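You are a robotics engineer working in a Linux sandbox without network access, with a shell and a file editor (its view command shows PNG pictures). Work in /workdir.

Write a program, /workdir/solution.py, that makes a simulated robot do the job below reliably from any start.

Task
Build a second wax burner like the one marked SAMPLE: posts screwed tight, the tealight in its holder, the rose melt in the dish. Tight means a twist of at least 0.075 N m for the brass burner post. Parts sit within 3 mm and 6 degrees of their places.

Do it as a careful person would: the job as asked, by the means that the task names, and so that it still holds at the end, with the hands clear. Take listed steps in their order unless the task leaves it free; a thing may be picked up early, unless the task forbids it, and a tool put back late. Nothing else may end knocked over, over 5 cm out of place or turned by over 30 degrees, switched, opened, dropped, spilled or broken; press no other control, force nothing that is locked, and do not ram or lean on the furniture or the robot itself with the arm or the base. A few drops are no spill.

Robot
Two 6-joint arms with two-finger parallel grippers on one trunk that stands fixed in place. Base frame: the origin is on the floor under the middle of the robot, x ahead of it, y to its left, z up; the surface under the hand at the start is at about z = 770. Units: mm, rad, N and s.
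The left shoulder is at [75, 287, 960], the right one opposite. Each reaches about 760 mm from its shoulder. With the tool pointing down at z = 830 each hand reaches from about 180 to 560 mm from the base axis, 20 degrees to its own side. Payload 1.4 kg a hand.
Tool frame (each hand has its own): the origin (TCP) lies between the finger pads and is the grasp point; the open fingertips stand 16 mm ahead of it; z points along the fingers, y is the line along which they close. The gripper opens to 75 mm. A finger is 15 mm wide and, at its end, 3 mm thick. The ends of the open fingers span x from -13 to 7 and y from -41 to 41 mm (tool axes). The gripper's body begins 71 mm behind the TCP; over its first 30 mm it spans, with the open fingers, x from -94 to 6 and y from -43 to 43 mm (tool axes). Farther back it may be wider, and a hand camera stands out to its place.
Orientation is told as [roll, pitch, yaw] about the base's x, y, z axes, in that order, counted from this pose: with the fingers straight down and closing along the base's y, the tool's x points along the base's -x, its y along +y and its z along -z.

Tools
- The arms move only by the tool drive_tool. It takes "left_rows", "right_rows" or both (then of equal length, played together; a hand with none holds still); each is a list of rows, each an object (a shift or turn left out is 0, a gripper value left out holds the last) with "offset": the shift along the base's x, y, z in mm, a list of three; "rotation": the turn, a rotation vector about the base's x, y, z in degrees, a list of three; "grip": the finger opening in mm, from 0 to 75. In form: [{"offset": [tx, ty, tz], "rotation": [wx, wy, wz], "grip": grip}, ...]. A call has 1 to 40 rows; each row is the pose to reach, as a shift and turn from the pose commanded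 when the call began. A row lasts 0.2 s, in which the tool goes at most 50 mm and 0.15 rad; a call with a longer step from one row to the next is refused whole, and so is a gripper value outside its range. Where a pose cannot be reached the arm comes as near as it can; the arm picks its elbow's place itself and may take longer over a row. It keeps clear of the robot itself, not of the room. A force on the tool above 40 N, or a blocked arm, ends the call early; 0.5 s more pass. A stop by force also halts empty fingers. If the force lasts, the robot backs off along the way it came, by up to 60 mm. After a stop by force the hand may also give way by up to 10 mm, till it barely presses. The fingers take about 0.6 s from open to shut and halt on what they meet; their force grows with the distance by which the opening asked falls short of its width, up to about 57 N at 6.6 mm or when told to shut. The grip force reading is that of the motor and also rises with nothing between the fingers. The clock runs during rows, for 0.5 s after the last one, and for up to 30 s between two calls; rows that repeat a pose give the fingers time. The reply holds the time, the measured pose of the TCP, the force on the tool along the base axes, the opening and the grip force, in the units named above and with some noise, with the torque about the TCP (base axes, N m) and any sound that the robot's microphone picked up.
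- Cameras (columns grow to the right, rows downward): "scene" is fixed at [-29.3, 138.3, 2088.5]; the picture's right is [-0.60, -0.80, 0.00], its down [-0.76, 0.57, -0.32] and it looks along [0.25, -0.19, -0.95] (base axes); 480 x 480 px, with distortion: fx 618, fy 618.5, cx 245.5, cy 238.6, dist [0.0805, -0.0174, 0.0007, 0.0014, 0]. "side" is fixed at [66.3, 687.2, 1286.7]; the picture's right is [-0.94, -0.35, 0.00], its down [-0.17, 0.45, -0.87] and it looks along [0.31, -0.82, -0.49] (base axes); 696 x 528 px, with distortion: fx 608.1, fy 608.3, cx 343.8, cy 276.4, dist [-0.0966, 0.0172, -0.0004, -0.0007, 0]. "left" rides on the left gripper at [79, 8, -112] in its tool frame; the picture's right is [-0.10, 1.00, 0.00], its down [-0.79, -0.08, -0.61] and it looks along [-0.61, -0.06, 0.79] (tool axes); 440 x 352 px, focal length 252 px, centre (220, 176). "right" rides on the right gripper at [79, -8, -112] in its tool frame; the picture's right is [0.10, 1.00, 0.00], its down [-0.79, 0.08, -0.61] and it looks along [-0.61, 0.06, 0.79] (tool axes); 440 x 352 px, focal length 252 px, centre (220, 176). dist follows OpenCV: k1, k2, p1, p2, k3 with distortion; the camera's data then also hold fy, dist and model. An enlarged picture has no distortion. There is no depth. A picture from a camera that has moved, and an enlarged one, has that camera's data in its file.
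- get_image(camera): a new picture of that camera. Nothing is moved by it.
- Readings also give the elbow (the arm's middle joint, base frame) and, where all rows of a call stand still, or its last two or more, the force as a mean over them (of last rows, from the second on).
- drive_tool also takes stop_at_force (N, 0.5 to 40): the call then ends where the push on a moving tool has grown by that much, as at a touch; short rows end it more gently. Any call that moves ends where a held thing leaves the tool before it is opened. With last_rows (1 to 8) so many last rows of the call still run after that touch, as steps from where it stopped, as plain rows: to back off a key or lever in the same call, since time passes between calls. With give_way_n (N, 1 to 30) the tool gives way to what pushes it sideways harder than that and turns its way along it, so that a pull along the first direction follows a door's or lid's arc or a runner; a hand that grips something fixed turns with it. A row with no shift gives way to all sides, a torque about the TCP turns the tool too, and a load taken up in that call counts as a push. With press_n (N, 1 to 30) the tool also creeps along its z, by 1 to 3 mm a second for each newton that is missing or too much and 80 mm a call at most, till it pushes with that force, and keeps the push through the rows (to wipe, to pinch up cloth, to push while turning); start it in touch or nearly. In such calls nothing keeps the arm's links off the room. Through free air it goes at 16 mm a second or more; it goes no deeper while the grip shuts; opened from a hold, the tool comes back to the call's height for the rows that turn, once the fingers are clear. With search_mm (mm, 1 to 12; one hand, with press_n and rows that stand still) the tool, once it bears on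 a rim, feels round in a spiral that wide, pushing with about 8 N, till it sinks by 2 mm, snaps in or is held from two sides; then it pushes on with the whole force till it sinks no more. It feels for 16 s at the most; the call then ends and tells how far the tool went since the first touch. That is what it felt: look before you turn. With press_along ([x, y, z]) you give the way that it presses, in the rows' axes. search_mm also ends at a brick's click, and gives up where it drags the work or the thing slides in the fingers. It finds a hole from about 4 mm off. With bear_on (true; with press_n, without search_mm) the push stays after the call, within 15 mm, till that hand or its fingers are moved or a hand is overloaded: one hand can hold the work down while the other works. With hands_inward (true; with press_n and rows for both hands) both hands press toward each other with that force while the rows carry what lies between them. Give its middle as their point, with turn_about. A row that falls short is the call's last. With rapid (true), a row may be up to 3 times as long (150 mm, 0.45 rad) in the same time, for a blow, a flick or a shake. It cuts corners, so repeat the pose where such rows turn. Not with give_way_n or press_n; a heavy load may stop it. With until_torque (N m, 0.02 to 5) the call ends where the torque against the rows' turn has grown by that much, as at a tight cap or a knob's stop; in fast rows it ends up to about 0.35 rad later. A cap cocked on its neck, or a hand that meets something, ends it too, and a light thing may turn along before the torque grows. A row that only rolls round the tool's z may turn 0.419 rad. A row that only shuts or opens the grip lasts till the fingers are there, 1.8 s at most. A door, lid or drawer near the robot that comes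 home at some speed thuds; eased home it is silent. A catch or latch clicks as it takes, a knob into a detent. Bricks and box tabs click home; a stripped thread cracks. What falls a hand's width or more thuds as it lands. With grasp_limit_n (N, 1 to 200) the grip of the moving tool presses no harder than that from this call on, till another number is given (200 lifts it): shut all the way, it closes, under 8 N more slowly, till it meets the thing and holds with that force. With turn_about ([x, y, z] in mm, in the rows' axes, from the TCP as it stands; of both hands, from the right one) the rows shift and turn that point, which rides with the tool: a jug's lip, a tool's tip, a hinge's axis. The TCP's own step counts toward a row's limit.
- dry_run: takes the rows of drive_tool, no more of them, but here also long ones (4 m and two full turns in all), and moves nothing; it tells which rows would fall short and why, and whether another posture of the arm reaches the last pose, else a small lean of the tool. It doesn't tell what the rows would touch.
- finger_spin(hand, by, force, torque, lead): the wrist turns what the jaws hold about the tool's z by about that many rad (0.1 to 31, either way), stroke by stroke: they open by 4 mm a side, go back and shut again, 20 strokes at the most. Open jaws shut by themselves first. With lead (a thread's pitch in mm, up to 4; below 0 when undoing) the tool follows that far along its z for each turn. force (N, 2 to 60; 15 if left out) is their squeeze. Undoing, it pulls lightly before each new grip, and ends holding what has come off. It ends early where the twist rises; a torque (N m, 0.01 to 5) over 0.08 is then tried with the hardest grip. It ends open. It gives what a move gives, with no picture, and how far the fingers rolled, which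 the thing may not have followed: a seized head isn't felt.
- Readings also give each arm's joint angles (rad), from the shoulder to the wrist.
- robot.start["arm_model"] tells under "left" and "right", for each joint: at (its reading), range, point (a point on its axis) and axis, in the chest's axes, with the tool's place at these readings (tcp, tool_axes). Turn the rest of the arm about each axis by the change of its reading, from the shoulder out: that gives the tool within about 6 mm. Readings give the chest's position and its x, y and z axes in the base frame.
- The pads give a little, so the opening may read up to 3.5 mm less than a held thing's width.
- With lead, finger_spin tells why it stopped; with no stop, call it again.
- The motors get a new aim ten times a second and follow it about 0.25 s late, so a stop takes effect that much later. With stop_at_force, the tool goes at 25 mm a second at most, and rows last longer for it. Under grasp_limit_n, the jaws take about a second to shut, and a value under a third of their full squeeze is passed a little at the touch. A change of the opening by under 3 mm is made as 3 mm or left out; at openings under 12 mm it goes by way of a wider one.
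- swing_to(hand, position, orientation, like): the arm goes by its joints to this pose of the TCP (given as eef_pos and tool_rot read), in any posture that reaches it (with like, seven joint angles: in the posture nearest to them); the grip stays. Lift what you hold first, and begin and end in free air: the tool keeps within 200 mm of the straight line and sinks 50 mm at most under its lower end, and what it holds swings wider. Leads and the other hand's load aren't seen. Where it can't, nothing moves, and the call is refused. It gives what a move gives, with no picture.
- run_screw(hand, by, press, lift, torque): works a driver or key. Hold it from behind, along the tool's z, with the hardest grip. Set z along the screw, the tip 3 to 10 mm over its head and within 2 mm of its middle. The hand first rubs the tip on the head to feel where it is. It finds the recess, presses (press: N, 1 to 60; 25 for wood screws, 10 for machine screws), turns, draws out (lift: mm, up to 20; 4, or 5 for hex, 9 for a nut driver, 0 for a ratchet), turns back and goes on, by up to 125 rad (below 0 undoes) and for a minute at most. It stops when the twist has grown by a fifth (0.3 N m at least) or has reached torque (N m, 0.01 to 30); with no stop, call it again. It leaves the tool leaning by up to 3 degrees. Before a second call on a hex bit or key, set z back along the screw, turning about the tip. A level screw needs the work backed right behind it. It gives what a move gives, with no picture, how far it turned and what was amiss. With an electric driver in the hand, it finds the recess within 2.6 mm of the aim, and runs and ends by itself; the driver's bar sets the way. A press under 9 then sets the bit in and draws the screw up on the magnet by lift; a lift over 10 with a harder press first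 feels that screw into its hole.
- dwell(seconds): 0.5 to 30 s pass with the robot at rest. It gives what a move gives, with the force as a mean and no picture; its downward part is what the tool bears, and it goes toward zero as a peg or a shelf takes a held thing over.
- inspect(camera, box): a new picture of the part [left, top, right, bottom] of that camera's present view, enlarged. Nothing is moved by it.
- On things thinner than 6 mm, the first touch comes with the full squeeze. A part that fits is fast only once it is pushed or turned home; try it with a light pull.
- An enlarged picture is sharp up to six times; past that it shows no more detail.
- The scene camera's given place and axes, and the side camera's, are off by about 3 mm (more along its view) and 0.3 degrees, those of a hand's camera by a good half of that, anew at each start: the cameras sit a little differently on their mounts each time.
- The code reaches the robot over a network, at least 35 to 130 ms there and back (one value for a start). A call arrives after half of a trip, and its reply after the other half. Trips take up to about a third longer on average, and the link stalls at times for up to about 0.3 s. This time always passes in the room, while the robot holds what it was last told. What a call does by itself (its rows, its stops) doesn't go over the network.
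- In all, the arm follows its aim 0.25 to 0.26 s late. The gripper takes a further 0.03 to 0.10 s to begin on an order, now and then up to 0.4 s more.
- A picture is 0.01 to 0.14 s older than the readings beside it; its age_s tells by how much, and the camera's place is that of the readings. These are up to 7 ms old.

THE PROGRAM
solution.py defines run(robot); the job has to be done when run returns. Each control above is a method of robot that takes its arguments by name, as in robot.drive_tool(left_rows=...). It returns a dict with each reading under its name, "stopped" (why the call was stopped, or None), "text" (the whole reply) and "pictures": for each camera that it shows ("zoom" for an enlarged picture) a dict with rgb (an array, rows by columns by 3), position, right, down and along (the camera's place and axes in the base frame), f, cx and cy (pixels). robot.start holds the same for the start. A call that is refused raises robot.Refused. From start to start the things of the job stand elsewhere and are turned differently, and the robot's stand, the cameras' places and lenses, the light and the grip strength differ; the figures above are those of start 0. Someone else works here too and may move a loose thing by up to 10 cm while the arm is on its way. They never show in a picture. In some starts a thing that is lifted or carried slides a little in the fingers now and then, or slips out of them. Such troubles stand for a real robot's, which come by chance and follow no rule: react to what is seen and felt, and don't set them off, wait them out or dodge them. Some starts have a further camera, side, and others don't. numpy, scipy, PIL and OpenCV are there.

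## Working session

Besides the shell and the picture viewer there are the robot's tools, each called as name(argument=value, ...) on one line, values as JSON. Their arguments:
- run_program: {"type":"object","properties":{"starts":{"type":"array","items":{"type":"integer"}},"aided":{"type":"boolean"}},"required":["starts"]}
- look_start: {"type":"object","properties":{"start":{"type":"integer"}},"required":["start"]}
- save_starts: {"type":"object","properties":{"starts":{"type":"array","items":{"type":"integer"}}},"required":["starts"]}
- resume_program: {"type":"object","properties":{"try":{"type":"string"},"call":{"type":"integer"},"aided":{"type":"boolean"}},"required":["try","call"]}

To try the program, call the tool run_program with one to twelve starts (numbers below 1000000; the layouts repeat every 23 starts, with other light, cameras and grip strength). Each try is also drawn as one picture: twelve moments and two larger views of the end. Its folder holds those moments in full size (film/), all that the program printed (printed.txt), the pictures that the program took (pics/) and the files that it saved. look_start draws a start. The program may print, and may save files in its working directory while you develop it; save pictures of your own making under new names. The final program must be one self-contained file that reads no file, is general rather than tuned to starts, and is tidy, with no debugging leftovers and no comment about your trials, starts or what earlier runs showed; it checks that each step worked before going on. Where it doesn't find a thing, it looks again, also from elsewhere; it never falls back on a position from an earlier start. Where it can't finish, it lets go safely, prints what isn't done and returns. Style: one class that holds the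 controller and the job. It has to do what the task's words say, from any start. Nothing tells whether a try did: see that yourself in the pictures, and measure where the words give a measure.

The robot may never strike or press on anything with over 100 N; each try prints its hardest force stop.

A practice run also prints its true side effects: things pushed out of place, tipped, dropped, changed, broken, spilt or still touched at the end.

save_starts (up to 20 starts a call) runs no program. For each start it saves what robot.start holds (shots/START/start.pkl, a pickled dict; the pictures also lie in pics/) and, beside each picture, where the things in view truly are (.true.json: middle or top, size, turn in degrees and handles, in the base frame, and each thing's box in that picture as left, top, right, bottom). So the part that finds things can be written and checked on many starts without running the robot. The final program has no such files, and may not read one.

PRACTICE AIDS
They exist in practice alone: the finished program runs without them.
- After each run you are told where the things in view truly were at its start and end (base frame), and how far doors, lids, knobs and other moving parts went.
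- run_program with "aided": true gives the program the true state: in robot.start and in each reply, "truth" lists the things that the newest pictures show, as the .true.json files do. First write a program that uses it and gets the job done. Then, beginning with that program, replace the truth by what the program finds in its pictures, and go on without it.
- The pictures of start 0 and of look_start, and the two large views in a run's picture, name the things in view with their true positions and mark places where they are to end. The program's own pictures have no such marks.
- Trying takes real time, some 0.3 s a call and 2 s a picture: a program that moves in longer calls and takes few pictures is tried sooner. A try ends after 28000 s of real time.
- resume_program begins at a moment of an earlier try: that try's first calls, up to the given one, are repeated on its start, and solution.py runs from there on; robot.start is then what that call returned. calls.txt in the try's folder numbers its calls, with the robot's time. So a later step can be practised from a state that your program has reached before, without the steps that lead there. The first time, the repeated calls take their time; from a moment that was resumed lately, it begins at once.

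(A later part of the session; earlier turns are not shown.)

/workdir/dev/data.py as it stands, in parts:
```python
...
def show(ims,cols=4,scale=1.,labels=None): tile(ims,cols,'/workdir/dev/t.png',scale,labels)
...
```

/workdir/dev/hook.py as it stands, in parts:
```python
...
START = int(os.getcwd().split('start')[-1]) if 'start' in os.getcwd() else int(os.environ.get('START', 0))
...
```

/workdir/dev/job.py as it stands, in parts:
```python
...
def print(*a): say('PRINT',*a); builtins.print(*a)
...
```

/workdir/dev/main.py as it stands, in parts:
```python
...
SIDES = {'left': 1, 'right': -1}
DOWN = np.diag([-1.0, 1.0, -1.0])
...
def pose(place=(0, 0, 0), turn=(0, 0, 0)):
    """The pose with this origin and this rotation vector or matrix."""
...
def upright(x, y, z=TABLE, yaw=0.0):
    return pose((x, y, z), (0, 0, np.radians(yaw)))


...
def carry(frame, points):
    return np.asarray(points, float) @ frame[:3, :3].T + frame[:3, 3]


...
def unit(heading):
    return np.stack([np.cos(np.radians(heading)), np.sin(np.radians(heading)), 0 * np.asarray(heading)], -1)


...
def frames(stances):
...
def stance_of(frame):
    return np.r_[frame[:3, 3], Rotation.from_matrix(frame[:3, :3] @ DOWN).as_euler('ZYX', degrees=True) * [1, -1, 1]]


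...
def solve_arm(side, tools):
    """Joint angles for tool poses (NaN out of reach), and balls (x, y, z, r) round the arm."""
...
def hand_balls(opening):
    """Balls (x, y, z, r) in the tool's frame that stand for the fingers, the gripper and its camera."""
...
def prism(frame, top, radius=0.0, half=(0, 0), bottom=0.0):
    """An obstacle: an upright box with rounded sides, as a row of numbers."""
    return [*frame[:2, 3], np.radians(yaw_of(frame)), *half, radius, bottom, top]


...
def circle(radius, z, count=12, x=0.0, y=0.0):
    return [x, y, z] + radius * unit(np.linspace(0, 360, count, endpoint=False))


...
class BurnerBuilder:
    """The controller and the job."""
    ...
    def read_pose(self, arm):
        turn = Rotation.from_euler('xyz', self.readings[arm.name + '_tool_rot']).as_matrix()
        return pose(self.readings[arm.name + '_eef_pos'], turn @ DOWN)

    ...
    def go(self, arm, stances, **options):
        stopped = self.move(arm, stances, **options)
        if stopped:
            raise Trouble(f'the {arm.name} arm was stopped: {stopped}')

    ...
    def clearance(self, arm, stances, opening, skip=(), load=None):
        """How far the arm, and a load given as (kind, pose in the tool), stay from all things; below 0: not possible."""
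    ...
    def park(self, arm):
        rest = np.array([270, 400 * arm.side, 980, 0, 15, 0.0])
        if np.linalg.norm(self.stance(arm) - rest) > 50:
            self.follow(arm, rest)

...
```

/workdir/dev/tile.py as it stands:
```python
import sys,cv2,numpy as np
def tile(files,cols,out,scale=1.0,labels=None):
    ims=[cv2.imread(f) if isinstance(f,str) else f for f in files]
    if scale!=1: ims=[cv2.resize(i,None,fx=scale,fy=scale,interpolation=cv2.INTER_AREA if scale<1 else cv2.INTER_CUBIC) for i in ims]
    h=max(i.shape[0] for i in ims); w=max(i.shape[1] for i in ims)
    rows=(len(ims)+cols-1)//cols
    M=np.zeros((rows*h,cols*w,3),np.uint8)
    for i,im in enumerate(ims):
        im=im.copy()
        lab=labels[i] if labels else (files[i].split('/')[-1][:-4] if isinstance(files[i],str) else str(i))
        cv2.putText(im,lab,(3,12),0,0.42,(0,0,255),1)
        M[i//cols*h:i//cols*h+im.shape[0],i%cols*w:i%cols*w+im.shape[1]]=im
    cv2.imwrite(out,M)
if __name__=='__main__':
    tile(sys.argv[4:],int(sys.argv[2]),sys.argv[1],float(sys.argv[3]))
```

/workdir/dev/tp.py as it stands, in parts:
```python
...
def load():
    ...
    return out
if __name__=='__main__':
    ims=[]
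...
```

View /workdir/start0/pics/000_side.png

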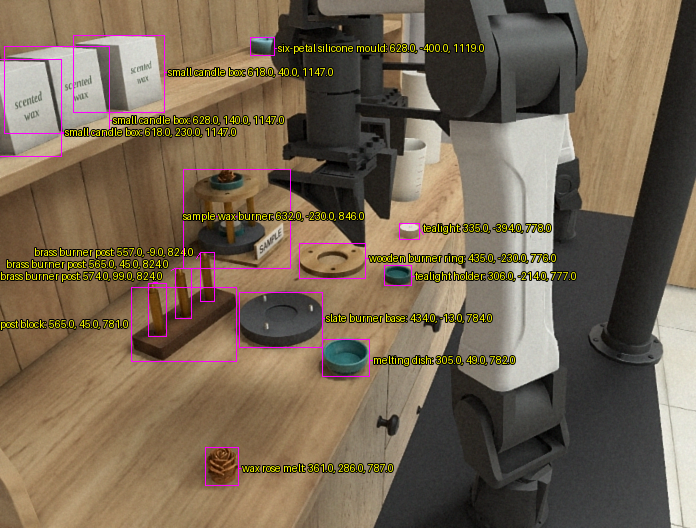

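```bash
cd /workdir/dev; cat > body_body.py <<'E'
def run(robot):
    j=BurnerBuilder(robot); rng=np.random.default_rng(START); out=[]
    for arm in j.arms: j.park(arm) if 0 else None
    j.furniture={}; j.obstacles=lambda skip=():[prism(upright(5000,0),1)]
    arm=j.arms[START%2]; other=j.arms[1-START%2]
    j.go(other,[np.array([270,400*other.side,980,0,15,0.])])
    A=j.read_pose(arm)
    while len(out)<450:
        s=np.array([rng.uniform(170,370),arm.side*rng.uniform(-220,480),rng.choice([rng.uniform(785,900),rng.uniform(785,1020)]),rng.uniform(-120,120),rng.uniform(-15,70),rng.uniform(-20,20)*(rng.random()<.3)])
        if j.clearance(arm,[s],40)[0]<3: continue
        B=frames(s); rows=[{'offset':(B[:3,3]-A[:3,3]).tolist(),'rotation':Rotation.from_matrix(B[:3,:3]@A[:3,:3].T).as_rotvec(degrees=True).tolist()}]*2
        try: t=robot.dry_run(**{arm.name+'_rows':rows})['text']
        except robot.Refused as e: t='REFUSED '+str(e)
        out.append((arm.side,s,t))
    pickle.dump(out,open('dry.pkl','wb'))
E
./mkx body
```

```text
2118 solution.py
```

run_program(starts=[0,3], aided=true)

```text
start 0: the program ran to its end; ended at 30 s after 451 calls; force stops 0; side effects: none; picture: runs/043_start0/film.png
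truly, at the start (base frame, mm): slate burner base middle [434.0, -13.0, 784.0], turned -1.0 degrees; tealight holder middle [306.0, -214.0, 777.0], turned 171.0 degrees; tealight middle [335.0, -394.0, 778.0], turned 141.0 degrees; wooden burner ring middle [435.0, -230.0, 776.0], turned -97.0 degrees; melting dish middle [305.0, 49.0, 782.0], turned -73.0 degrees; wax rose melt middle [361.0, 286.0, 787.0], turned -61.0 degrees; brass burner post middle [574.0, 99.0, 824.0], turned -99.0 degrees; brass burner post middle [565.0, 45.0, 824.0], turned -99.0 degrees; brass burner post middle [557.0, -9.0, 824.0], turned -99.0 degrees; small candle box middle [618.0, 40.0, 1147.0], turned -92.0 degrees; post block middle [565.0, 45.0, 781.0], turned -99.0 degrees; small candle box middle [628.0, 140.0, 1147.0], turned -95.0 degrees; sample wax burner middle [632.0, -230.0, 846.0], turned -90.0 degrees; small candle box middle [618.0, 230.0, 1147.0], turned -85.0 degrees; six-petal silicone mould middle [628.0, -400.0, 1119.0], turned 90.0 degrees
truly, at the end (base frame, mm): slate burner base middle [434.0, -13.0, 784.0], turned -1.0 degrees; tealight holder middle [306.0, -214.0, 777.0], turned 171.0 degrees; tealight middle [335.0, -394.0, 778.0], turned 141.0 degrees; wooden burner ring middle [435.0, -230.0, 776.0], turned -97.0 degrees; melting dish middle [305.0, 49.0, 782.0], turned -73.0 degrees; wax rose melt middle [361.0, 286.0, 787.0], turned -61.0 degrees; brass burner post middle [574.0, 99.0, 824.0], turned -99.0 degrees; brass burner post middle [565.0, 45.0, 824.0], turned -99.0 degrees; brass burner post middle [557.0, -9.0, 824.0], turned -99.0 degrees; measuring jug middle [414.0, -583.0, 830.0], turned 70.0 degrees; six-petal silicone mould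 middle [628.0, -400.0, 1119.0], turned 90.0 degrees; small candle box middle [618.0, 40.0, 1147.0], turned -92.0 degrees; post block middle [565.0, 45.0, 781.0], turned -99.0 degrees; small candle box middle [628.0, 140.0, 1147.0], turned -95.0 degrees; small candle box middle [618.0, 230.0, 1147.0], turned -85.0 degrees; top hutch drawer middle [427.0, -300.0, 604.0], slid to 0.0 (shut 0.0, open 368.0)
truly, parts that move: top hutch drawer slides from 0 (shut) to 368 (open) mm: 0 at the start, 0 to 0 on the way, 0 at the end

start 3: the program ran to its end; ended at 25 s after 451 calls; force stops 0; side effects: none; picture: runs/043_start3/film.png
truly, at the start (base frame, mm): slate burner base middle [405.0, 9.0, 784.0], turned 179.0 degrees; tealight holder middle [547.0, 82.0, 777.0], turned 133.0 degrees; tealight middle [339.0, -244.0, 778.0], turned 130.0 degrees; wooden burner ring middle [462.0, -147.0, 776.0], turned -90.0 degrees; melting dish middle [336.0, 205.0, 782.0], turned 60.0 degrees; wax rose melt middle [472.0, 370.0, 787.0], turned -90.0 degrees; brass burner post middle [446.0, 248.0, 824.0], turned -88.0 degrees; brass burner post middle [449.0, 193.0, 824.0], turned -88.0 degrees; brass burner post middle [451.0, 138.0, 824.0], turned -88.0 degrees; post block middle [449.0, 193.0, 781.0], turned -88.0 degrees; small candle box middle [618.0, 280.0, 1147.0], turned -85.0 degrees; small candle box middle [628.0, 190.0, 1147.0], turned -95.0 degrees; small candle box middle [618.0, 90.0, 1147.0], turned -92.0 degrees; small candle box middle [628.0, 370.0, 1147.0], turned -90.0 degrees; sample wax burner middle [632.0, -180.0, 846.0], turned -90.0 degrees; top hutch drawer middle [427.0, -250.0, 604.0], slid to 0.0 (shut 0.0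, open 368.0)
truly, at the end (base frame, mm): slate burner base middle [405.0, 9.0, 784.0], turned 179.0 degrees; tealight holder middle [547.0, 82.0, 777.0], turned 133.0 degrees; tealight middle [339.0, -244.0, 778.0], turned 130.0 degrees; wooden burner ring middle [462.0, -147.0, 776.0], turned -90.0 degrees; melting dish middle [336.0, 205.0, 782.0], turned 60.0 degrees; wax rose melt middle [472.0, 370.0, 787.0], turned -90.0 degrees; brass burner post middle [446.0, 248.0, 824.0], turned -88.0 degrees; brass burner post middle [449.0, 193.0, 824.0], turned -88.0 degrees; brass burner post middle [451.0, 138.0, 824.0], turned -88.0 degrees; post block middle [449.0, 193.0, 781.0], turned -88.0 degrees; small candle box middle [628.0, 370.0, 1147.0], turned -90.0 degrees; small candle box middle [618.0, 280.0, 1147.0], turned -85.0 degrees; sample wax burner middle [632.0, -180.0, 846.0], turned -90.0 degrees; small candle box middle [618.0, 90.0, 1147.0], turned -92.0 degrees; top hutch drawer middle [427.0, -250.0, 604.0], slid to 0.0 (shut 0.0, open 368.0); small candle box middle [628.0, 190.0, 1147.0], turned -95.0 degrees
truly, parts that move: top hutch drawer slides from 0 (shut) to 368 (open) mm: 0 at the start, 0 to 0 on the way, 0 at the end
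```

```bash
cd /workdir/dev; cat > /tmp/l.py <<'E'
from data import *
import re,collections
D=sum([pickle.load(open(f'/workdir/runs/043_start{n}/dry.pkl','rb')) for n in (0,3)],[])
C=collections.Counter(re.sub(r'[-\d.]+','#',t)[:230] for _,_,t in D)
for k,v in C.most_common(8): print(v,k)
E
PYTHONPATH=.:$PYTHONPATH python3 /tmp/l.py
```

```text
765 every row is in reach
33 left hand would fall short: row #, # (row #: the arm would meet the robot's body; short by # mm and # rad; no clear posture reaches the last pose from here; it does with the tool turned by [#, #, #] rad about the base axes)
29 right hand would fall short: row #, # (row #: the arm would meet the robot's body; short by # mm and # rad; no clear posture reaches the last pose from here; it does with the tool turned by [#, #, #] rad about the base axes)
25 left hand would fall short: row #, # (row #: the arm would meet the robot's body; short by # mm and # rad; no clear posture reaches the last pose from here)
25 right hand would fall short: row #, # (row #: the arm would meet the robot's body; short by # mm and # rad; no clear posture reaches the last pose from here)
11 left hand would fall short: row #, # (row #: the arm would meet the robot's body; short by # mm and # rad; another posture of the arm reaches the last pose)
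7 right hand would fall short: row #, # (row #: the arm would meet the robot's body; short by # mm and # rad; another posture of the arm reaches the last pose)
4 left hand would fall short: row # (row #: the arm would meet the robot's body; short by # mm and # rad; no clear posture reaches the last pose from here; it does with the tool turned by [#, #, #] rad about the base axes)
```

```bash
cd /workdir/dev; cat > bodyfit.py <<'E'
from data import *
import re
D=sum([pickle.load(open(f'/workdir/runs/043_start{n}/dry.pkl','rb')) for n in (0,3)],[])
def balls(s,T):
    a,l=solve_arm(s,T[None]); b=hand_balls(75); b[:,:3]=carry(T,b[:,:3]); return np.vstack([b,l[0]]),a[0]
S=np.array([s*[1,side,1,side,1,side] for side,s,t in D]); Y=np.array(['body' in t for _,_,t in D])
SH=np.array([float((re.findall(r'short by ([\d.]+) mm',t) or [0])[0]) for _,_,t in D])
BA=[balls(1,frames(s)) for s in S]; B=np.array([b for b,_ in BA]); A=np.array([a for _,a in BA])
if __name__=='__main__':
    from PIL import Image
    ims=[]
    def plot(x,y,xr,yr,name):
        im=np.full((400,440,3),255,np.uint8)
        for u,v,b in zip(x,y,Y): cv2.circle(im,(int((u-xr[0])/(xr[1]-xr[0])*439),int(399-(v-yr[0])/(yr[1]-yr[0])*399)),2,(0,0,255) if b else (0,170,0),-1)
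        cv2.putText(im,f'{name} {xr} {yr}',(3,395),0,.45,(0,0,0),1); ims.append(im)
    cam=B[:,-16]; cam=carry(frames(S[0]),(0,0,0)); cam=np.array([carry(frames(s),(95,0,-120)) for s in S])
    plot(cam[:,0],cam[:,2],(0,400),(780,1180),'cam x z'); plot(cam[:,0],cam[:,1],(0,400),(-300,600),'cam x y'); plot(A[:,0],A[:,1],(-2,2),(-1.5,1.5),'j0 j1')
    plot(A[:,1],A[:,2],(-1.5,1.5),(.5,2.8),'j1 j2'); plot(A[:,2],A[:,3],(.5,2.8),(-1.6,1.6),'j2 j3'); plot(S[:,0],S[:,1],(150,400),(-250,500),'x y')
    show(ims,3)
E
python3 bodyfit.py
```

```text
(no output)
```

View /workdir/dev/t.png

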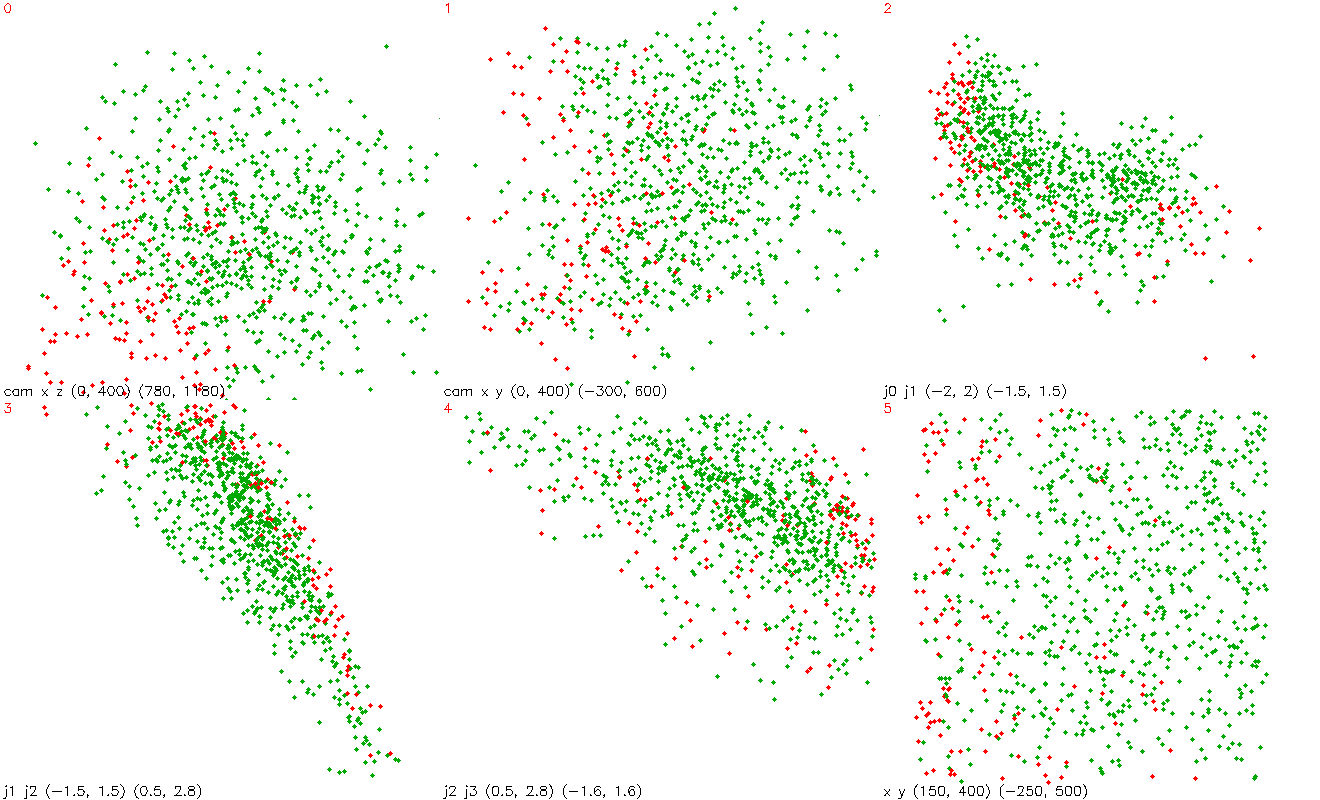

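```bash
cd /workdir/dev; cat > /tmp/l.py <<'E'
from bodyfit import *
from scipy.optimize import differential_evolution as de
az,lift=A[:,0],A[:,1]
sh=np.array([60,300,960.]); ahead=unit(np.degrees(az)); root=sh+20*ahead; elbow=root+ahead*(264*np.sin(lift))[:,None]+np.outer(264*np.cos(lift),[0,0,1])
up=np.stack([np.c_[root+(elbow-root)*s,np.full(len(A),36)] for s in (.3,.6,1)],1)
G={'hand':B[:,:-8],'wrist':B[:,-8:-3],'fore':B[:,-3:],'upper':up}
G['all']=np.concatenate(list(G.values()),1); G['hw']=B[:,:-3]
G={k:v.astype(np.float32) for k,v in G.items()}
def dist(g,p):
    x,y,hx,hy,lo,hi=p; b=G[g]
    return (np.sqrt((np.abs(b[...,0]-x)-hx).clip(0)**2+(np.abs(b[...,1]-y)-hy).clip(0)**2+np.maximum(b[...,2]-hi,lo-b[...,2]).clip(0)**2)-b[...,3]).min(1)
left=Y.copy()
def gain(d):
    thr=np.sort(d[~Y])[1]; return (1/(1+np.exp(((d[left]-thr)/3).clip(-30,30)))).sum(),thr
# own upper arm
def seg(b):
    w=elbow-root; t=(np.einsum('nkd,nd->nk',b[...,:3]-root[:,None],w)/264**2).clip(0,1); return (np.linalg.norm(b[...,:3]-root[:,None]-t[...,None]*w[:,None],axis=2)-b[...,3]).min(1)
for g in('hand','wrist'): print('upper arm vs',g,gain(seg(G[g])))
for it in range(4):
    best=None
    for g in ('hw','fore','upper'):
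        r=de(lambda p:-gain(dist(g,p))[0],[(-200,150),(-100,400),(0,100),(0,200),(500,1200),(600,1400)],maxiter=22,popsize=8,seed=1,polish=False)
        if best is None or r.fun<best[0].fun: best=r,g
    r,g=best; d=dist(g,r.x); thr=gain(d)[1]; print(g,r.x.round(),'thr %.0f'%thr,(d[left]<thr).sum(),'of',left.sum(),flush=True); left&=d>=thr
for s,a,h in zip(S[left],A[left],SH[left]): print(s.round(),a,h)
E
PYTHONPATH=.:$PYTHONPATH python3 /tmp/l.py | head -50
```

```text
upper arm vs hand (np.float64(10.141178406819945), np.float64(47.56053252870067))
upper arm vs wrist (np.float64(5.539787982426636), np.float64(104.90529273435678))
upper [   6.  320.   92.  120.  659. 1206.] thr -36 0 of 135
upper [   6.  320.   92.  120.  659. 1206.] thr -36 0 of 135
upper [   6.  320.   92.  120.  659. 1206.] thr -36 0 of 135
upper [   6.  320.   92.  120.  659. 1206.] thr -36 0 of 135
[218. 394. 864. -12.  53. -11.] [ 1.16 -0.25  2.67  0.77 -0.93 -1.48] 173.0
[251. -81. 795. -48.  42.  -0.] [-1.16  0.46  2.21 -0.24  0.21  0.24] 43.0
[183.  21. 834. -58.   6.  16.] [-1.27  0.41  1.95  0.77  0.29  0.27] 40.0
[171. 321. 924. -43.   1.   7.] [-0.17 -0.6   2.47  1.19  0.09 -0.59] 4.0
[ 315. -159.  830.   -7.   63.    0.] [-1.29  0.79  1.61  0.1   0.96  0.83] 58.0
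[268. 472. 806.  -4.  54.   0.] [ 1.07  0.09  2.77 -0.24 -0.83 -0.92] 228.0
[189.  54. 793. -18.  35.  -0.] [-1.26  0.13  2.58  0.04  0.48  0.85] 40.0
[276. 349. 867. -26.  49.  -0.] [ 0.62 -0.46  2.78  0.32 -0.72 -0.87] 106.0
[ 172.  279.  937. -102.    6.    0.] [-0.41 -0.64  2.41  1.34 -0.1  -1.37] 9.0
[ 207.  -13.  851. -117.   22.    0.] [-1.08  0.28  2.02  0.61 -0.31 -0.92] 6.0
[ 196. -161.  822.   -7.   61.   -0.] [-1.54  0.81  1.53  0.54  1.05  1.28] 63.0
[194.  79. 874. -65.  -3.   0.] [-1.04  0.25  1.99  0.95  0.   -0.08] 3.0
[177. -94. 874. -74.  50.  -0.] [-1.28  0.15  2.35 -0.23 -0.01 -0.01] 3.0
[302.  98. 798.   3.  27.  -0.] [-0.78  0.26  2.34  0.2   0.34  0.77] 3.0
[240. 433. 892. -25.  58.  -2.] [ 1.19 -0.09  2.45  0.92 -1.01 -1.71] 170.0
[ 210. -161.  805.  -34.   56.   -0.] [-1.43  0.64  1.99 -0.27  0.66  0.55] 69.0
[211.  94. 845. -10.  51.   0.] [-1.31 -0.17  2.72  0.1   0.79  0.93] 12.0
[176. 444. 805.  41.  12.  17.] [ 0.64 -0.07  2.68  0.34  0.31  0.08] 142.0
[253.  34. 893.  22.  65.  -0.] [-1.35  0.43  1.92  1.13  1.12  1.94] 4.0
[174.  80. 805.  21. -15.   0.] [-0.78  0.32  2.29  0.63 -0.23  1.13] 34.0
[229. -90. 874. -39.  65.   0.] [-1.36  0.26  2.42 -0.57  0.6   0.32] 21.0
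[ 210.   26.  804. -111.    3.   -1.] [-1.14  0.44  2.01  0.65 -0.05 -0.79] 31.0
[203. 225. 808.  59.  27.  -0.] [-0.71 -0.13  2.69  0.67  0.47  1.77] 38.0
[ 198.  249.  812. -113.  -11.   -8.] [-0.78  0.04  2.61  0.7   0.13 -1.16] 48.0
[ 186.  175.  813. -101.   25.  -15.] [-0.55  0.02  2.55  0.68 -0.49 -1.29] 60.0
[ 305. -207.  835.  -33.   62.   -0.] [-1.26  0.76  1.73 -0.32  0.6   0.37] 59.0
[199. 337. 845. 103. -11.   0.] [ 0.74 -0.2   2.63  0.81 -0.17  1.05] 38.0
[188. 294. 800.  35. -14.  -0.] [ 0.21  0.15  2.56  0.65 -0.09  0.39] 26.0
[ 178. -115.  804.  -42.   35.   14.] [-1.45  0.64  1.76  0.42  0.59  0.7 ] 73.0
[211. 341. 926. -19.  32.   0.] [ 0.5  -0.77  2.54  0.96 -0.4  -0.74] 80.0
[188. 180. 790. -72.  13.  -0.] [-0.77 -0.09  2.74  0.28 -0.11 -0.47] 63.0
[212. 293. 939. -11.  22.  -0.] [-0.02 -0.7   2.44  1.01 -0.07 -0.16] 28.0
[209. -45. 827. -85.  56.  -8.] [-0.95  0.27  2.54 -0.53 -0.57 -0.34] 19.0
[203. 389. 805. -56.  26.   0.] [ 0.75 -0.1   2.67  0.64 -0.45 -1.75] 55.0
[ 220. -211.  794.  -62.   40.   18.] [-1.4   0.87  1.45  0.23  0.5   0.27] 70.0
[209.  92. 793.  51.  12.  -0.] [-0.92  0.23  2.37  0.59  0.2   1.81] 26.0
[207. 307. 830. -72. -14.   0.] [-0.4  -0.03  2.58  0.75  0.19 -0.85] 14.0
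[175. 140. 799.  17.  47.  -6.] [-1.44  0.04  2.73  0.41  0.83  1.71] 51.0
[179. 455. 796. -44.  11.  -0.] [ 0.86  0.01  2.62  0.53 -0.19 -1.63] 98.0
[206. 390. 828.  91.  50.  -0.] [-0.07 -0.17  2.76  0.64  0.87  1.69] 38.0
[242. 461. 800.   9.  30.  -0.] [ 0.85 -0.04  2.71  0.05 -0.33 -0.62] 197.0
[209. 352. 799. -61.  -2.  -7.] [ 0.1   0.04  2.61  0.61 -0.02 -1.16] 15.0
[208.   1. 790.  -5.  48.  13.] [-1.41  0.55  2.06  0.57  0.86  1.43] 51.0
[274. 346. 827. -41.  42.  -0.] [ 0.57 -0.16  2.71  0.35 -0.7  -1.2 ] 16.0Exception ignored on flushing sys.stdout:
BrokenPipeError: [Errno 32] Broken pipe
```

```bash
cd /workdir/dev; cat > /tmp/l.py <<'E'
from bodyfit import *
from scipy.optimize import minimize
az,lift=A[:,0],A[:,1]
sh=np.array([60,300,960.]); ahead=unit(np.degrees(az)); root=sh+20*ahead; elbow=root+ahead*(264*np.sin(lift))[:,None]+np.outer(264*np.cos(lift),[0,0,1])
H=B[:,:-3]; x,y,z,r=np.moveaxis(H,-1,0)
w=elbow-root; t=(np.einsum('nkd,nd->nk',H[...,:3]-root[:,None],w)/264**2).clip(0,1); dU=(np.linalg.norm(H[...,:3]-root[:,None]-t[...,None]*w[:,None],axis=2)-r).min(1)
def parts(p):
    X,Z,R,rp,zp,ru=p
    d1=(np.hypot((x-X).clip(0),(z-Z).clip(0))-r).min(1)-R
    d2=(np.hypot(np.hypot(x-60,y-300),(z-zp).clip(0))-r).min(1)-rp
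    return np.array([d1,d2,dU-ru])
def loss(p):
    d=parts(p).min(0); s=np.where(Y,-d,d); return (1/(1+np.exp((s/6).clip(-30,30)))*np.where(Y,2,1)).sum()
best=min((minimize(loss,p0,method='Nelder-Mead',options=dict(maxfev=700)) for p0 in ([130,790,50,70,960,55],[100,760,100,60,900,50],[160,830,20,80,1000,60])),key=lambda r:r.fun)
p=best.x; P=parts(p); d=P.min(0); print(p.round(),best.fun,'missed',(Y&(d>0)).sum(),'false',(~Y&(d<0)).sum(),'by part',[(int(((q<0)&Y).sum()),int(((q<0)&~Y).sum())) for q in P])
for i in np.where(Y&(d>0))[0]: print('miss',S[i].round(),A[i],SH[i],P[:,i].round())
for i in np.where(~Y&(d<-4))[0]: print('false',S[i].round(),P[:,i].round())
E
PYTHONPATH=.:$PYTHONPATH python3 /tmp/l.py | head -60
```

```text
[116. 812.  61.  73. 935.  43.] 66.07554563112458 missed 5 false 26 by part [(120, 22), (16, 4), (7, 1)]
miss [211. 341. 926. -19.  32.   0.] [ 0.5  -0.77  2.54  0.96 -0.4  -0.74] 80.0 [69.  1. 11.]
miss [307. 273. 808.  34.  60.  15.] [-0.63  0.24  2.6   0.23  1.07  1.35] 58.0 [ 5. 97. 99.]
miss [200. 261. 872. -82. -15.  -0.] [-0.68 -0.11  2.45  0.99  0.17 -0.74] 7.0 [ 1. 26. 42.]
miss [266. 453. 876.   6.  41.   0.] [ 0.84 -0.34  2.63  0.29 -0.45 -0.61] 140.0 [25. 54. 73.]
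miss [216. 426. 937.  -9.  63.  -0.] [ 1.37 -0.46  2.55  0.98 -1.1  -1.5 ] 175.0 [28. 47. 58.]
false [277. 250. 872. -21.  37.   0.] [33. -9. 14.]
false [247. 208. 861.  20.  48.   0.] [-7. 56. 69.]
false [194. -71. 890. -67.  62.   0.] [-17. 121. 102.]
false [187. 458. 864.  72.  -4.  -0.] [-13.  51.  44.]
false [270. -46. 800. -53.  43.  -0.] [-19. 169. 140.]
false [210. 185. 816. -58.  -7. -13.] [-7. 43. 52.]
false [259. 480. 862. -13.  53.  -0.] [-19. 115. 112.]
false [227. -94. 883.   9.  55.  -0.] [ -5. 287. 174.]
false [218.  64. 855. -42.  49.   7.] [-18.  57.  70.]
false [256. 417. 812. -35.  34.  -0.] [-19.  86. 104.]
false [308. 126. 801. -24.  34.   0.] [ -7.  74. 100.]
false [184. 473. 791.  49. -14.   0.] [-30.  69.  76.]
false [187. -24. 824.  20. -10.   0.] [-11. 218. 174.]
false [237. -45. 899. -25.  65.  -0.] [-15. 156. 127.]
false [ 173. -175.  876. -115.   16.   -2.] [ -8. 309. 174.]
false [245. 159. 805. -54.  27.   7.] [-8. 10. 59.]
false [215. 157. 876.  28.  56.   0.] [-14.  69.  86.]
false [170. 172. 881.  76. -14.   0.] [-7.  8. 26.]
false [193. 259. 853.  33.  -9.   0.] [-6. 22. 33.]
```

```bash
cd /workdir/dev; cat > /tmp/l.py <<'E'
from bodyfit import *
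from scipy.optimize import minimize
F=frames(S); L=B[:,-8:-3]
az,lift=A[:,0],A[:,1]
sh=np.array([60,300,960.]); ahead=unit(np.degrees(az)); root=sh+20*ahead; elbow=root+ahead*(264*np.sin(lift))[:,None]+np.outer(264*np.cos(lift),[0,0,1])
def parts(p):
    X,Z,rp,zp,ru=p[:5]; q=p[5:].reshape(-1,3); pts=np.c_[q[:,0],0*q[:,0],q[:,1]]
    H=np.einsum('nij,kj->nki',F[:,:3,:3],pts)+F[:,None,:3,3]; x,y,z=np.moveaxis(H,-1,0); r=q[:,2]
    w=elbow-root; t=(np.einsum('nkd,nd->nk',H-root[:,None],w)/264**2).clip(0,1); dU=(np.linalg.norm(H-root[:,None]-t[...,None]*w[:,None],axis=2)-r).min(1)
    return np.array([(np.hypot((x-X).clip(0),(z-Z).clip(0))-r).min(1),(np.hypot(np.hypot(x-60,y-300),(z-zp).clip(0))-r).min(1)-rp,dU-ru])
def loss(p,s_=6):
    d=parts(p).min(0); s=np.where(Y,-d,d); return (1/(1+np.exp((s/s_).clip(-30,30)))*np.where(Y,2,1)).sum()
rng=np.random.default_rng(0); res=[]
for k in range(10):
    p0=np.array([130,800,40,940,20, -10,-10,50, -40,-90,70, 85,-120,55.]); p0+=rng.normal(size=14)*12
    for s_ in (10,5,3): p0=minimize(loss,p0,args=(s_,),method='BFGS',options=dict(maxiter=60,eps=1e-3)).x
    res.append((loss(p0,3),p0))
res.sort(key=lambda r:r[0])
for l,p in res[:4]:
    P=parts(p); d=P.min(0); print(p.round(),'%.0f'%l,'missed',(Y&(d>0)).sum(),'false',(~Y&(d<0)).sum())
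p=res[0][1]; P=parts(p); d=P.min(0)
for i in np.where(Y&(d>0))[0]: print('miss',S[i].round(),A[i],SH[i],P[:,i].round())
for i in np.where(~Y&(d<-4))[0]: print('false',S[i].round(),P[:,i].round())
E
PYTHONPATH=.:$PYTHONPATH python3 /tmp/l.py | head -40
```

```text
[ 129.  833.   27.  966.  -12.  -28.  -27.   99.  -28.  -73.  106.   73. -128.   69.] 48 missed 5 false 27
[ 139.  844.   43.  949.   21.  -28.  -40.   91.  -45.  -99.   72.   68. -128.   59.] 49 missed 5 false 23
[ 139.  844.   43.  949.   20.  -28.  -39.   91.  -49.  -83.   43.   68. -128.   59.] 49 missed 5 false 23
[ 137.  843.   41.  952.   19.  -28.  -40.   93.  -40.  -76.   88.   70. -129.   60.] 49 missed 5 false 24
miss [194.  79. 874. -65.  -3.   0.] [-1.04  0.25  1.99  0.95  0.   -0.08] 3.0 [  3. 100.  99.]
miss [307. 273. 808.  34.  60.  15.] [-0.63  0.24  2.6   0.23  1.07  1.35] 58.0 [  9.  96. 136.]
miss [266. 453. 876.   6.  41.   0.] [ 0.84 -0.34  2.63  0.29 -0.45 -0.61] 140.0 [24. 59. 84.]
miss [216. 426. 937.  -9.  63.  -0.] [ 1.37 -0.46  2.55  0.98 -1.1  -1.5 ] 175.0 [29. 39. 63.]
miss [ 181. -197.  873.   27.  -10.   -0.] [-1.19  1.03  0.75  1.34 -0.17  1.67] 12.0 [  2. 370. 207.]
false [277. 250. 872. -21.  37.   0.] [31. -6. 20.]
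false [247. 208. 861.  20.  48.   0.] [-8. 52. 75.]
false [194. -71. 890. -67.  62.   0.] [-16. 152. 183.]
false [187. 458. 864.  72.  -4.  -0.] [-12.  53.  67.]
false [270. -46. 800. -53.  43.  -0.] [-12. 169. 214.]
false [259. 480. 862. -13.  53.  -0.] [-21. 113. 135.]
false [227. -94. 883.   9.  55.  -0.] [ -6. 286. 234.]
false [197. 224. 834.  28.   9.  -0.] [-5. 33. 60.]
false [218.  64. 855. -42.  49.   7.] [-17.  61. 100.]
false [256. 417. 812. -35.  34.  -0.] [-20.  88. 120.]
false [184. 473. 791.  49. -14.   0.] [-22.  78.  93.]
false [187. -24. 824.  20. -10.   0.] [-10. 218. 229.]
false [237. -45. 899. -25.  65.  -0.] [-14. 189. 219.]
false [ 173. -175.  876. -115.   16.   -2.] [-14. 320. 189.]
false [245. 159. 805. -54.  27.   7.] [-7. 18. 63.]
false [215. 157. 876.  28.  56.   0.] [-14.  67.  89.]
false [170. 172. 881.  76. -14.   0.] [-15.  14.  35.]
false [188. -57. 853.   6.  40.   0.] [-13. 240. 237.]
```

```bash
cd /workdir/dev; cat > /tmp/l.py <<'E'
from data import *
bad=[];good=[]
for p in sorted(glob.glob('/workdir/runs/0[34]*/moves.pkl')):
    for c,k,r in pickle.load(open(p,'rb')):
        h='left' if 'left_rows' in k else 'right'; s=SIDES[h]
        T=pose(r[h+'_eef_pos'],Rotation.from_euler('xyz',r[h+'_tool_rot']).as_matrix()@DOWN)
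        (bad if "robot's body" in r['text'] else good).append(stance_of(T)*[1,s,1,s,1,s])
def ev(S):
    F=frames(S); A,L=solve_arm(1,F); b=hand_balls(50); H=np.concatenate([np.dstack([np.einsum('nij,kj->nki',F[:,:3,:3],b[:,:3])+F[:,None,:3,3],np.tile(b[:,3],(len(F),1))]),L[:,:5]],1)
    x,y,z,r=np.moveaxis(H,-1,0); az,lift=A[:,0],A[:,1]
    sh=np.array([60,300,960.]); ahead=unit(np.degrees(az)); root=sh+20*ahead; elbow=root+ahead*(264*np.sin(lift))[:,None]+np.outer(264*np.cos(lift),[0,0,1])
    w=elbow-root; t=(np.einsum('nkd,nd->nk',H[...,:3]-root[:,None],w)/264**2).clip(0,1); dU=(np.linalg.norm(H[...,:3]-root[:,None]-t[...,None]*w[:,None],axis=2)-r).min(1)
    return np.c_[(np.hypot((x-116).clip(0),(z-812).clip(0))-r).min(1)-61,(np.hypot(np.hypot(x-60,y-300),(z-935).clip(0))-r).min(1)-73,dU-43],A
bad=np.array(bad); E,A=ev(bad)
for s,e,a in zip(bad[::1],E,A): print(s.round(),e.round(),a)
good=np.array(good); good=good[good[:,0]<380]; E,A=ev(good); print(len(good),[(E[:,i]<0).sum() for i in range(3)],[(E[:,i]<6).sum() for i in range(3)],np.nanmin(E,0))
m=(A[:,1]<-.4); print('folded ok',m.sum(),np.unique(np.c_[A[m][:,1:4]].round(1),axis=0)[:12].tolist())
E
PYTHONPATH=.:$PYTHONPATH python3 /tmp/l.py | uniq | head -40
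```

```text
[308.  75. 860.  -9.  51.  -4.] [ -5. 122. 103.] [-0.92 -0.03  2.58 -0.17  0.51  0.53]
[307.  76. 862.  -9.  51.  -4.] [ -6. 120. 101.] [-0.93 -0.04  2.59 -0.18  0.52  0.53]
[327. 114. 810.   7.  39.  -3.] [ -4. 134. 119.] [-0.76  0.18  2.49 -0.04  0.47  0.73]
[319.  64. 813. -21.  42.  -3.] [ -7. 121. 113.] [-0.81  0.19  2.52 -0.27  0.23  0.33]
[182. 151. 969. -45.  36.  -2.] [88.  8.  1.] [-0.89 -0.76  2.42  0.86  0.02  0.09]
[319.  63. 814. -21.  42.  -3.] [ -7. 122. 114.] [-0.81  0.18  2.52 -0.27  0.23  0.33]
[319.  63. 814. -21.  42.  -3.] [ -7. 122. 113.] [-0.81  0.18  2.52 -0.27  0.23  0.33]
[243. 180. 940. -47.  39.  10.] [88. -7. -5.] [-0.65 -0.73  2.56  0.6   0.05 -0.14]
[231. 188. 928. -54.  45.   5.] [ 63. -22.  -9.] [-0.44 -0.89  2.69  0.58 -0.27 -0.35]
[231. 186. 936. -53.  45.   5.] [ 72. -22. -10.] [-0.47 -0.88  2.65  0.61 -0.23 -0.33]
[231. 186. 936. -52.  45.   5.] [ 72. -22. -11.] [-0.47 -0.88  2.65  0.6  -0.22 -0.31]
[336.  56. 812.   7.  40.  -3.] [  4. 190. 148.] [-0.88  0.32  2.27  0.08  0.54  0.85]
[237. 177. 934. -50.  38.   9.] [ 85. -10.  -7.] [-0.65 -0.72  2.57  0.61  0.01 -0.18]
[293. -46. 808. -30.  30.   0.] [  2. 203. 171.] [-1.03  0.49  1.97  0.22  0.24  0.44]
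[ 190. -190.  842.  -57.   25.    2.] [ -9. 291. 174.] [-1.34  0.8   1.28  0.67  0.18  0.32]
14502 [np.int64(69), np.int64(3), np.int64(1)] [np.int64(128), np.int64(6), np.int64(4)] [-11.63 -15.16  -1.75]
folded ok 269 [[-0.9, 2.5, 0.8], [-0.9, 2.6, 0.7], [-0.9, 2.6, 0.8], [-0.8, 2.4, 0.9], [-0.8, 2.5, 0.6], [-0.8, 2.5, 0.7], [-0.8, 2.6, 0.7], [-0.8, 2.6, 0.8], [-0.8, 2.6, 0.9], [-0.7, 2.5, 0.6], [-0.7, 2.5, 0.7], [-0.7, 2.5, 0.8]]
```

```bash
cd /workdir/runs; for r in 02[89]_* 03* 042*; do [ -f $r/log.txt ] || continue; n=$(grep -c -E '^[0-9]+ [0-9]+s pick' $r/log.txt); s=$(awk '/^[0-9]+ [0-9]+s pick/{p=$4" "$5; k++} /STOP.*stopped in row.*left the tool/{printf "%s(#%d,row %s) ",p,k,$6}' $r/log.txt | sed 's/ seat:[a-z]*//g'); echo -n "${r#*start}:$n ${s:+[$s]}; "; done; echo; cd ../dev; cat > /tmp/l.py <<'E'
from data import *
E=[]
for p in sorted(glob.glob('/workdir/runs/042*/moves.pkl')):
    last={}
    for c,k,r in pickle.load(open(p,'rb')):
        h='left' if 'left_rows' in k else 'right'; w=k[h+'_rows'][-1]; R=Rotation.from_euler('xyz',r[h+'_tool_rot'])
        if h in last and 'offset' in w and not r['stopped']: E.append((np.linalg.norm(np.array(r[h+'_eef_pos'])-last[h][0]-w['offset']),np.degrees((R*last[h][1].inv()*Rotation.from_rotvec(w['rotation'],degrees=True).inv()).magnitude())))
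        last[h]=np.array(r[h+'_eef_pos']),R
E=np.array(E); print(len(E),np.sort(E[:,0])[-14:],np.sort(E[:,1])[-14:])
E
PYTHONPATH=.:$PYTHONPATH python3 /tmp/l.py
```

```text
3:0 ; 3:0 ; 22:6 ; 3:5 ; 4:5 ; 6:2 ; 22:1 ; 22:4 ; 230:8 ; 231:1 ; 232:2 ; 235:2 ; 238:6 ; 239:1 ; 240:14 ; 241:14 [rose(#14,row 4) ]; 243:3 ; 244:4 [holder[314.96(#1,row 5) holder(#4,row 10) ]; 245:10 ; 231:3 ; 239:3 ; 238:6 ; 244:10 ; 256:8 ; 257:3 ; 259:8 ; 260:9 ; 266:2 ; 269:8 ; 270:4 ; 271:10 [ring(#7,row 4) ]; 272:11 [tealight(#7,row 7) ]; 274:9 ; 260:2 [rose[(#2,row 6) ]; 276:4 [post 1(#2,row 9) ]; 277:8 ; 278:10 ; 280:10 ; 281:4 ; 285:5 ; 286:10 ; 288:0 ; 289:1 ; 291:11 ; 296:11 ; 298:12 ; 1002:15 ; 1003:11 ; 1014:10 ; 1016:13 ; 1017:12 [holder(#1,row 7) ]; 1021:8 ; 1023:3 ; 1029:10 ; 1033:2 ; 1058:9 ; 1059:2 ; 288:11 ; 
4536 [ 16.16  16.9   17.05  17.13  17.4   17.86  21.54  23.1   23.81  28.21  34.63 135.71 174.25 193.98] [ 3.04  3.06  3.08  3.15  3.42  3.43  3.65  4.25  4.68  4.84  5.2  65.9  74.62 86.14]
```

```bash
cd /workdir; ls; ls dev src; wc -l src/*.py; cat dev/mk; cat dev/mkx; cat dev/sub.py
```

```text
__pycache__
dev
pics
runs
shots
solution.py
src
start0
dev:
__pycache__
body_body.py
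bodyfit.py
brief
cal.pkl
cal.py
cal14.pkl
cal2.pkl
calx.pkl
cams.py
collect.py
core.py
data.py
dims.py
drops_body.py
err15.pkl
fit1.py
fit2.py
g15.pkl
gather.py
gfit.py
hist.py
hold_body.py
hook.py
hyst.py
ins_body.py
job.py
kin.py
lay.pkl
lay.py
lay2.py
lg
m_left.png
m_scene.png
m_side.png
main.py
meas.py
mk
mklay.py
mkx
mock.py
mont.py
mover.py
o1.txt
o2.txt
ov.py
peek.py
pk.py
pk2.py
pk3.py
plantest.py
plot.py
reach.py
reach2.py
rect.py
rest_body.py
rose_body.py
seen.pkl
seen2.pkl
stiff.py
sub.py
survey.py
t.png
t.py
t1.py
t2.png
t2.py
t3.py
t4.py
t5.py
t6.py
t7.py
t8.py
t9.py
tile.py
tones.py
tp.py
trace.py
x.py

src:
a_geometry.py
b_vision.py
c_motion.py
d_finding.py
e_planning.py
f_job.py
   232 src/a_geometry.py
   435 src/b_vision.py
   316 src/c_motion.py
   320 src/d_finding.py
   239 src/e_planning.py
   463 src/f_job.py
  2005 total
#!/bin/bash
# mk [hook]: builds solution.py from src, with an optional development hook appended
cd /workdir; cat src/[a-z]_*.py > dev/main.py
if [ -n "$1" ]; then cat dev/main.py dev/hook.py $([ "$1" != hook ] && echo dev/$1.py) > solution.py; else cp dev/main.py solution.py; fi
python3 -m py_compile solution.py && wc -l solution.py
#!/bin/bash
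cd /workdir/dev; cat job.py $1_body.py > x.py; ./mk x
def sub(p,*pairs):
    p='/workdir/src/'+p; s=open(p).read()
    for a,b in pairs:
        assert s.count(a)==1,(p,a,s.count(a)); s=s.replace(a,b)
    open(p,'w').write(s)
def swap(p,a,b,new):
    """replaces from the start of a to the start of b"""
    p='/workdir/src/'+p; s=open(p).read(); assert s.count(a)==1,(a,s.count(a)); i=s.index(a); j=s.index(b,i) if b else len(s)
    open(p,'w').write(s[:i]+new+s[j:])
```

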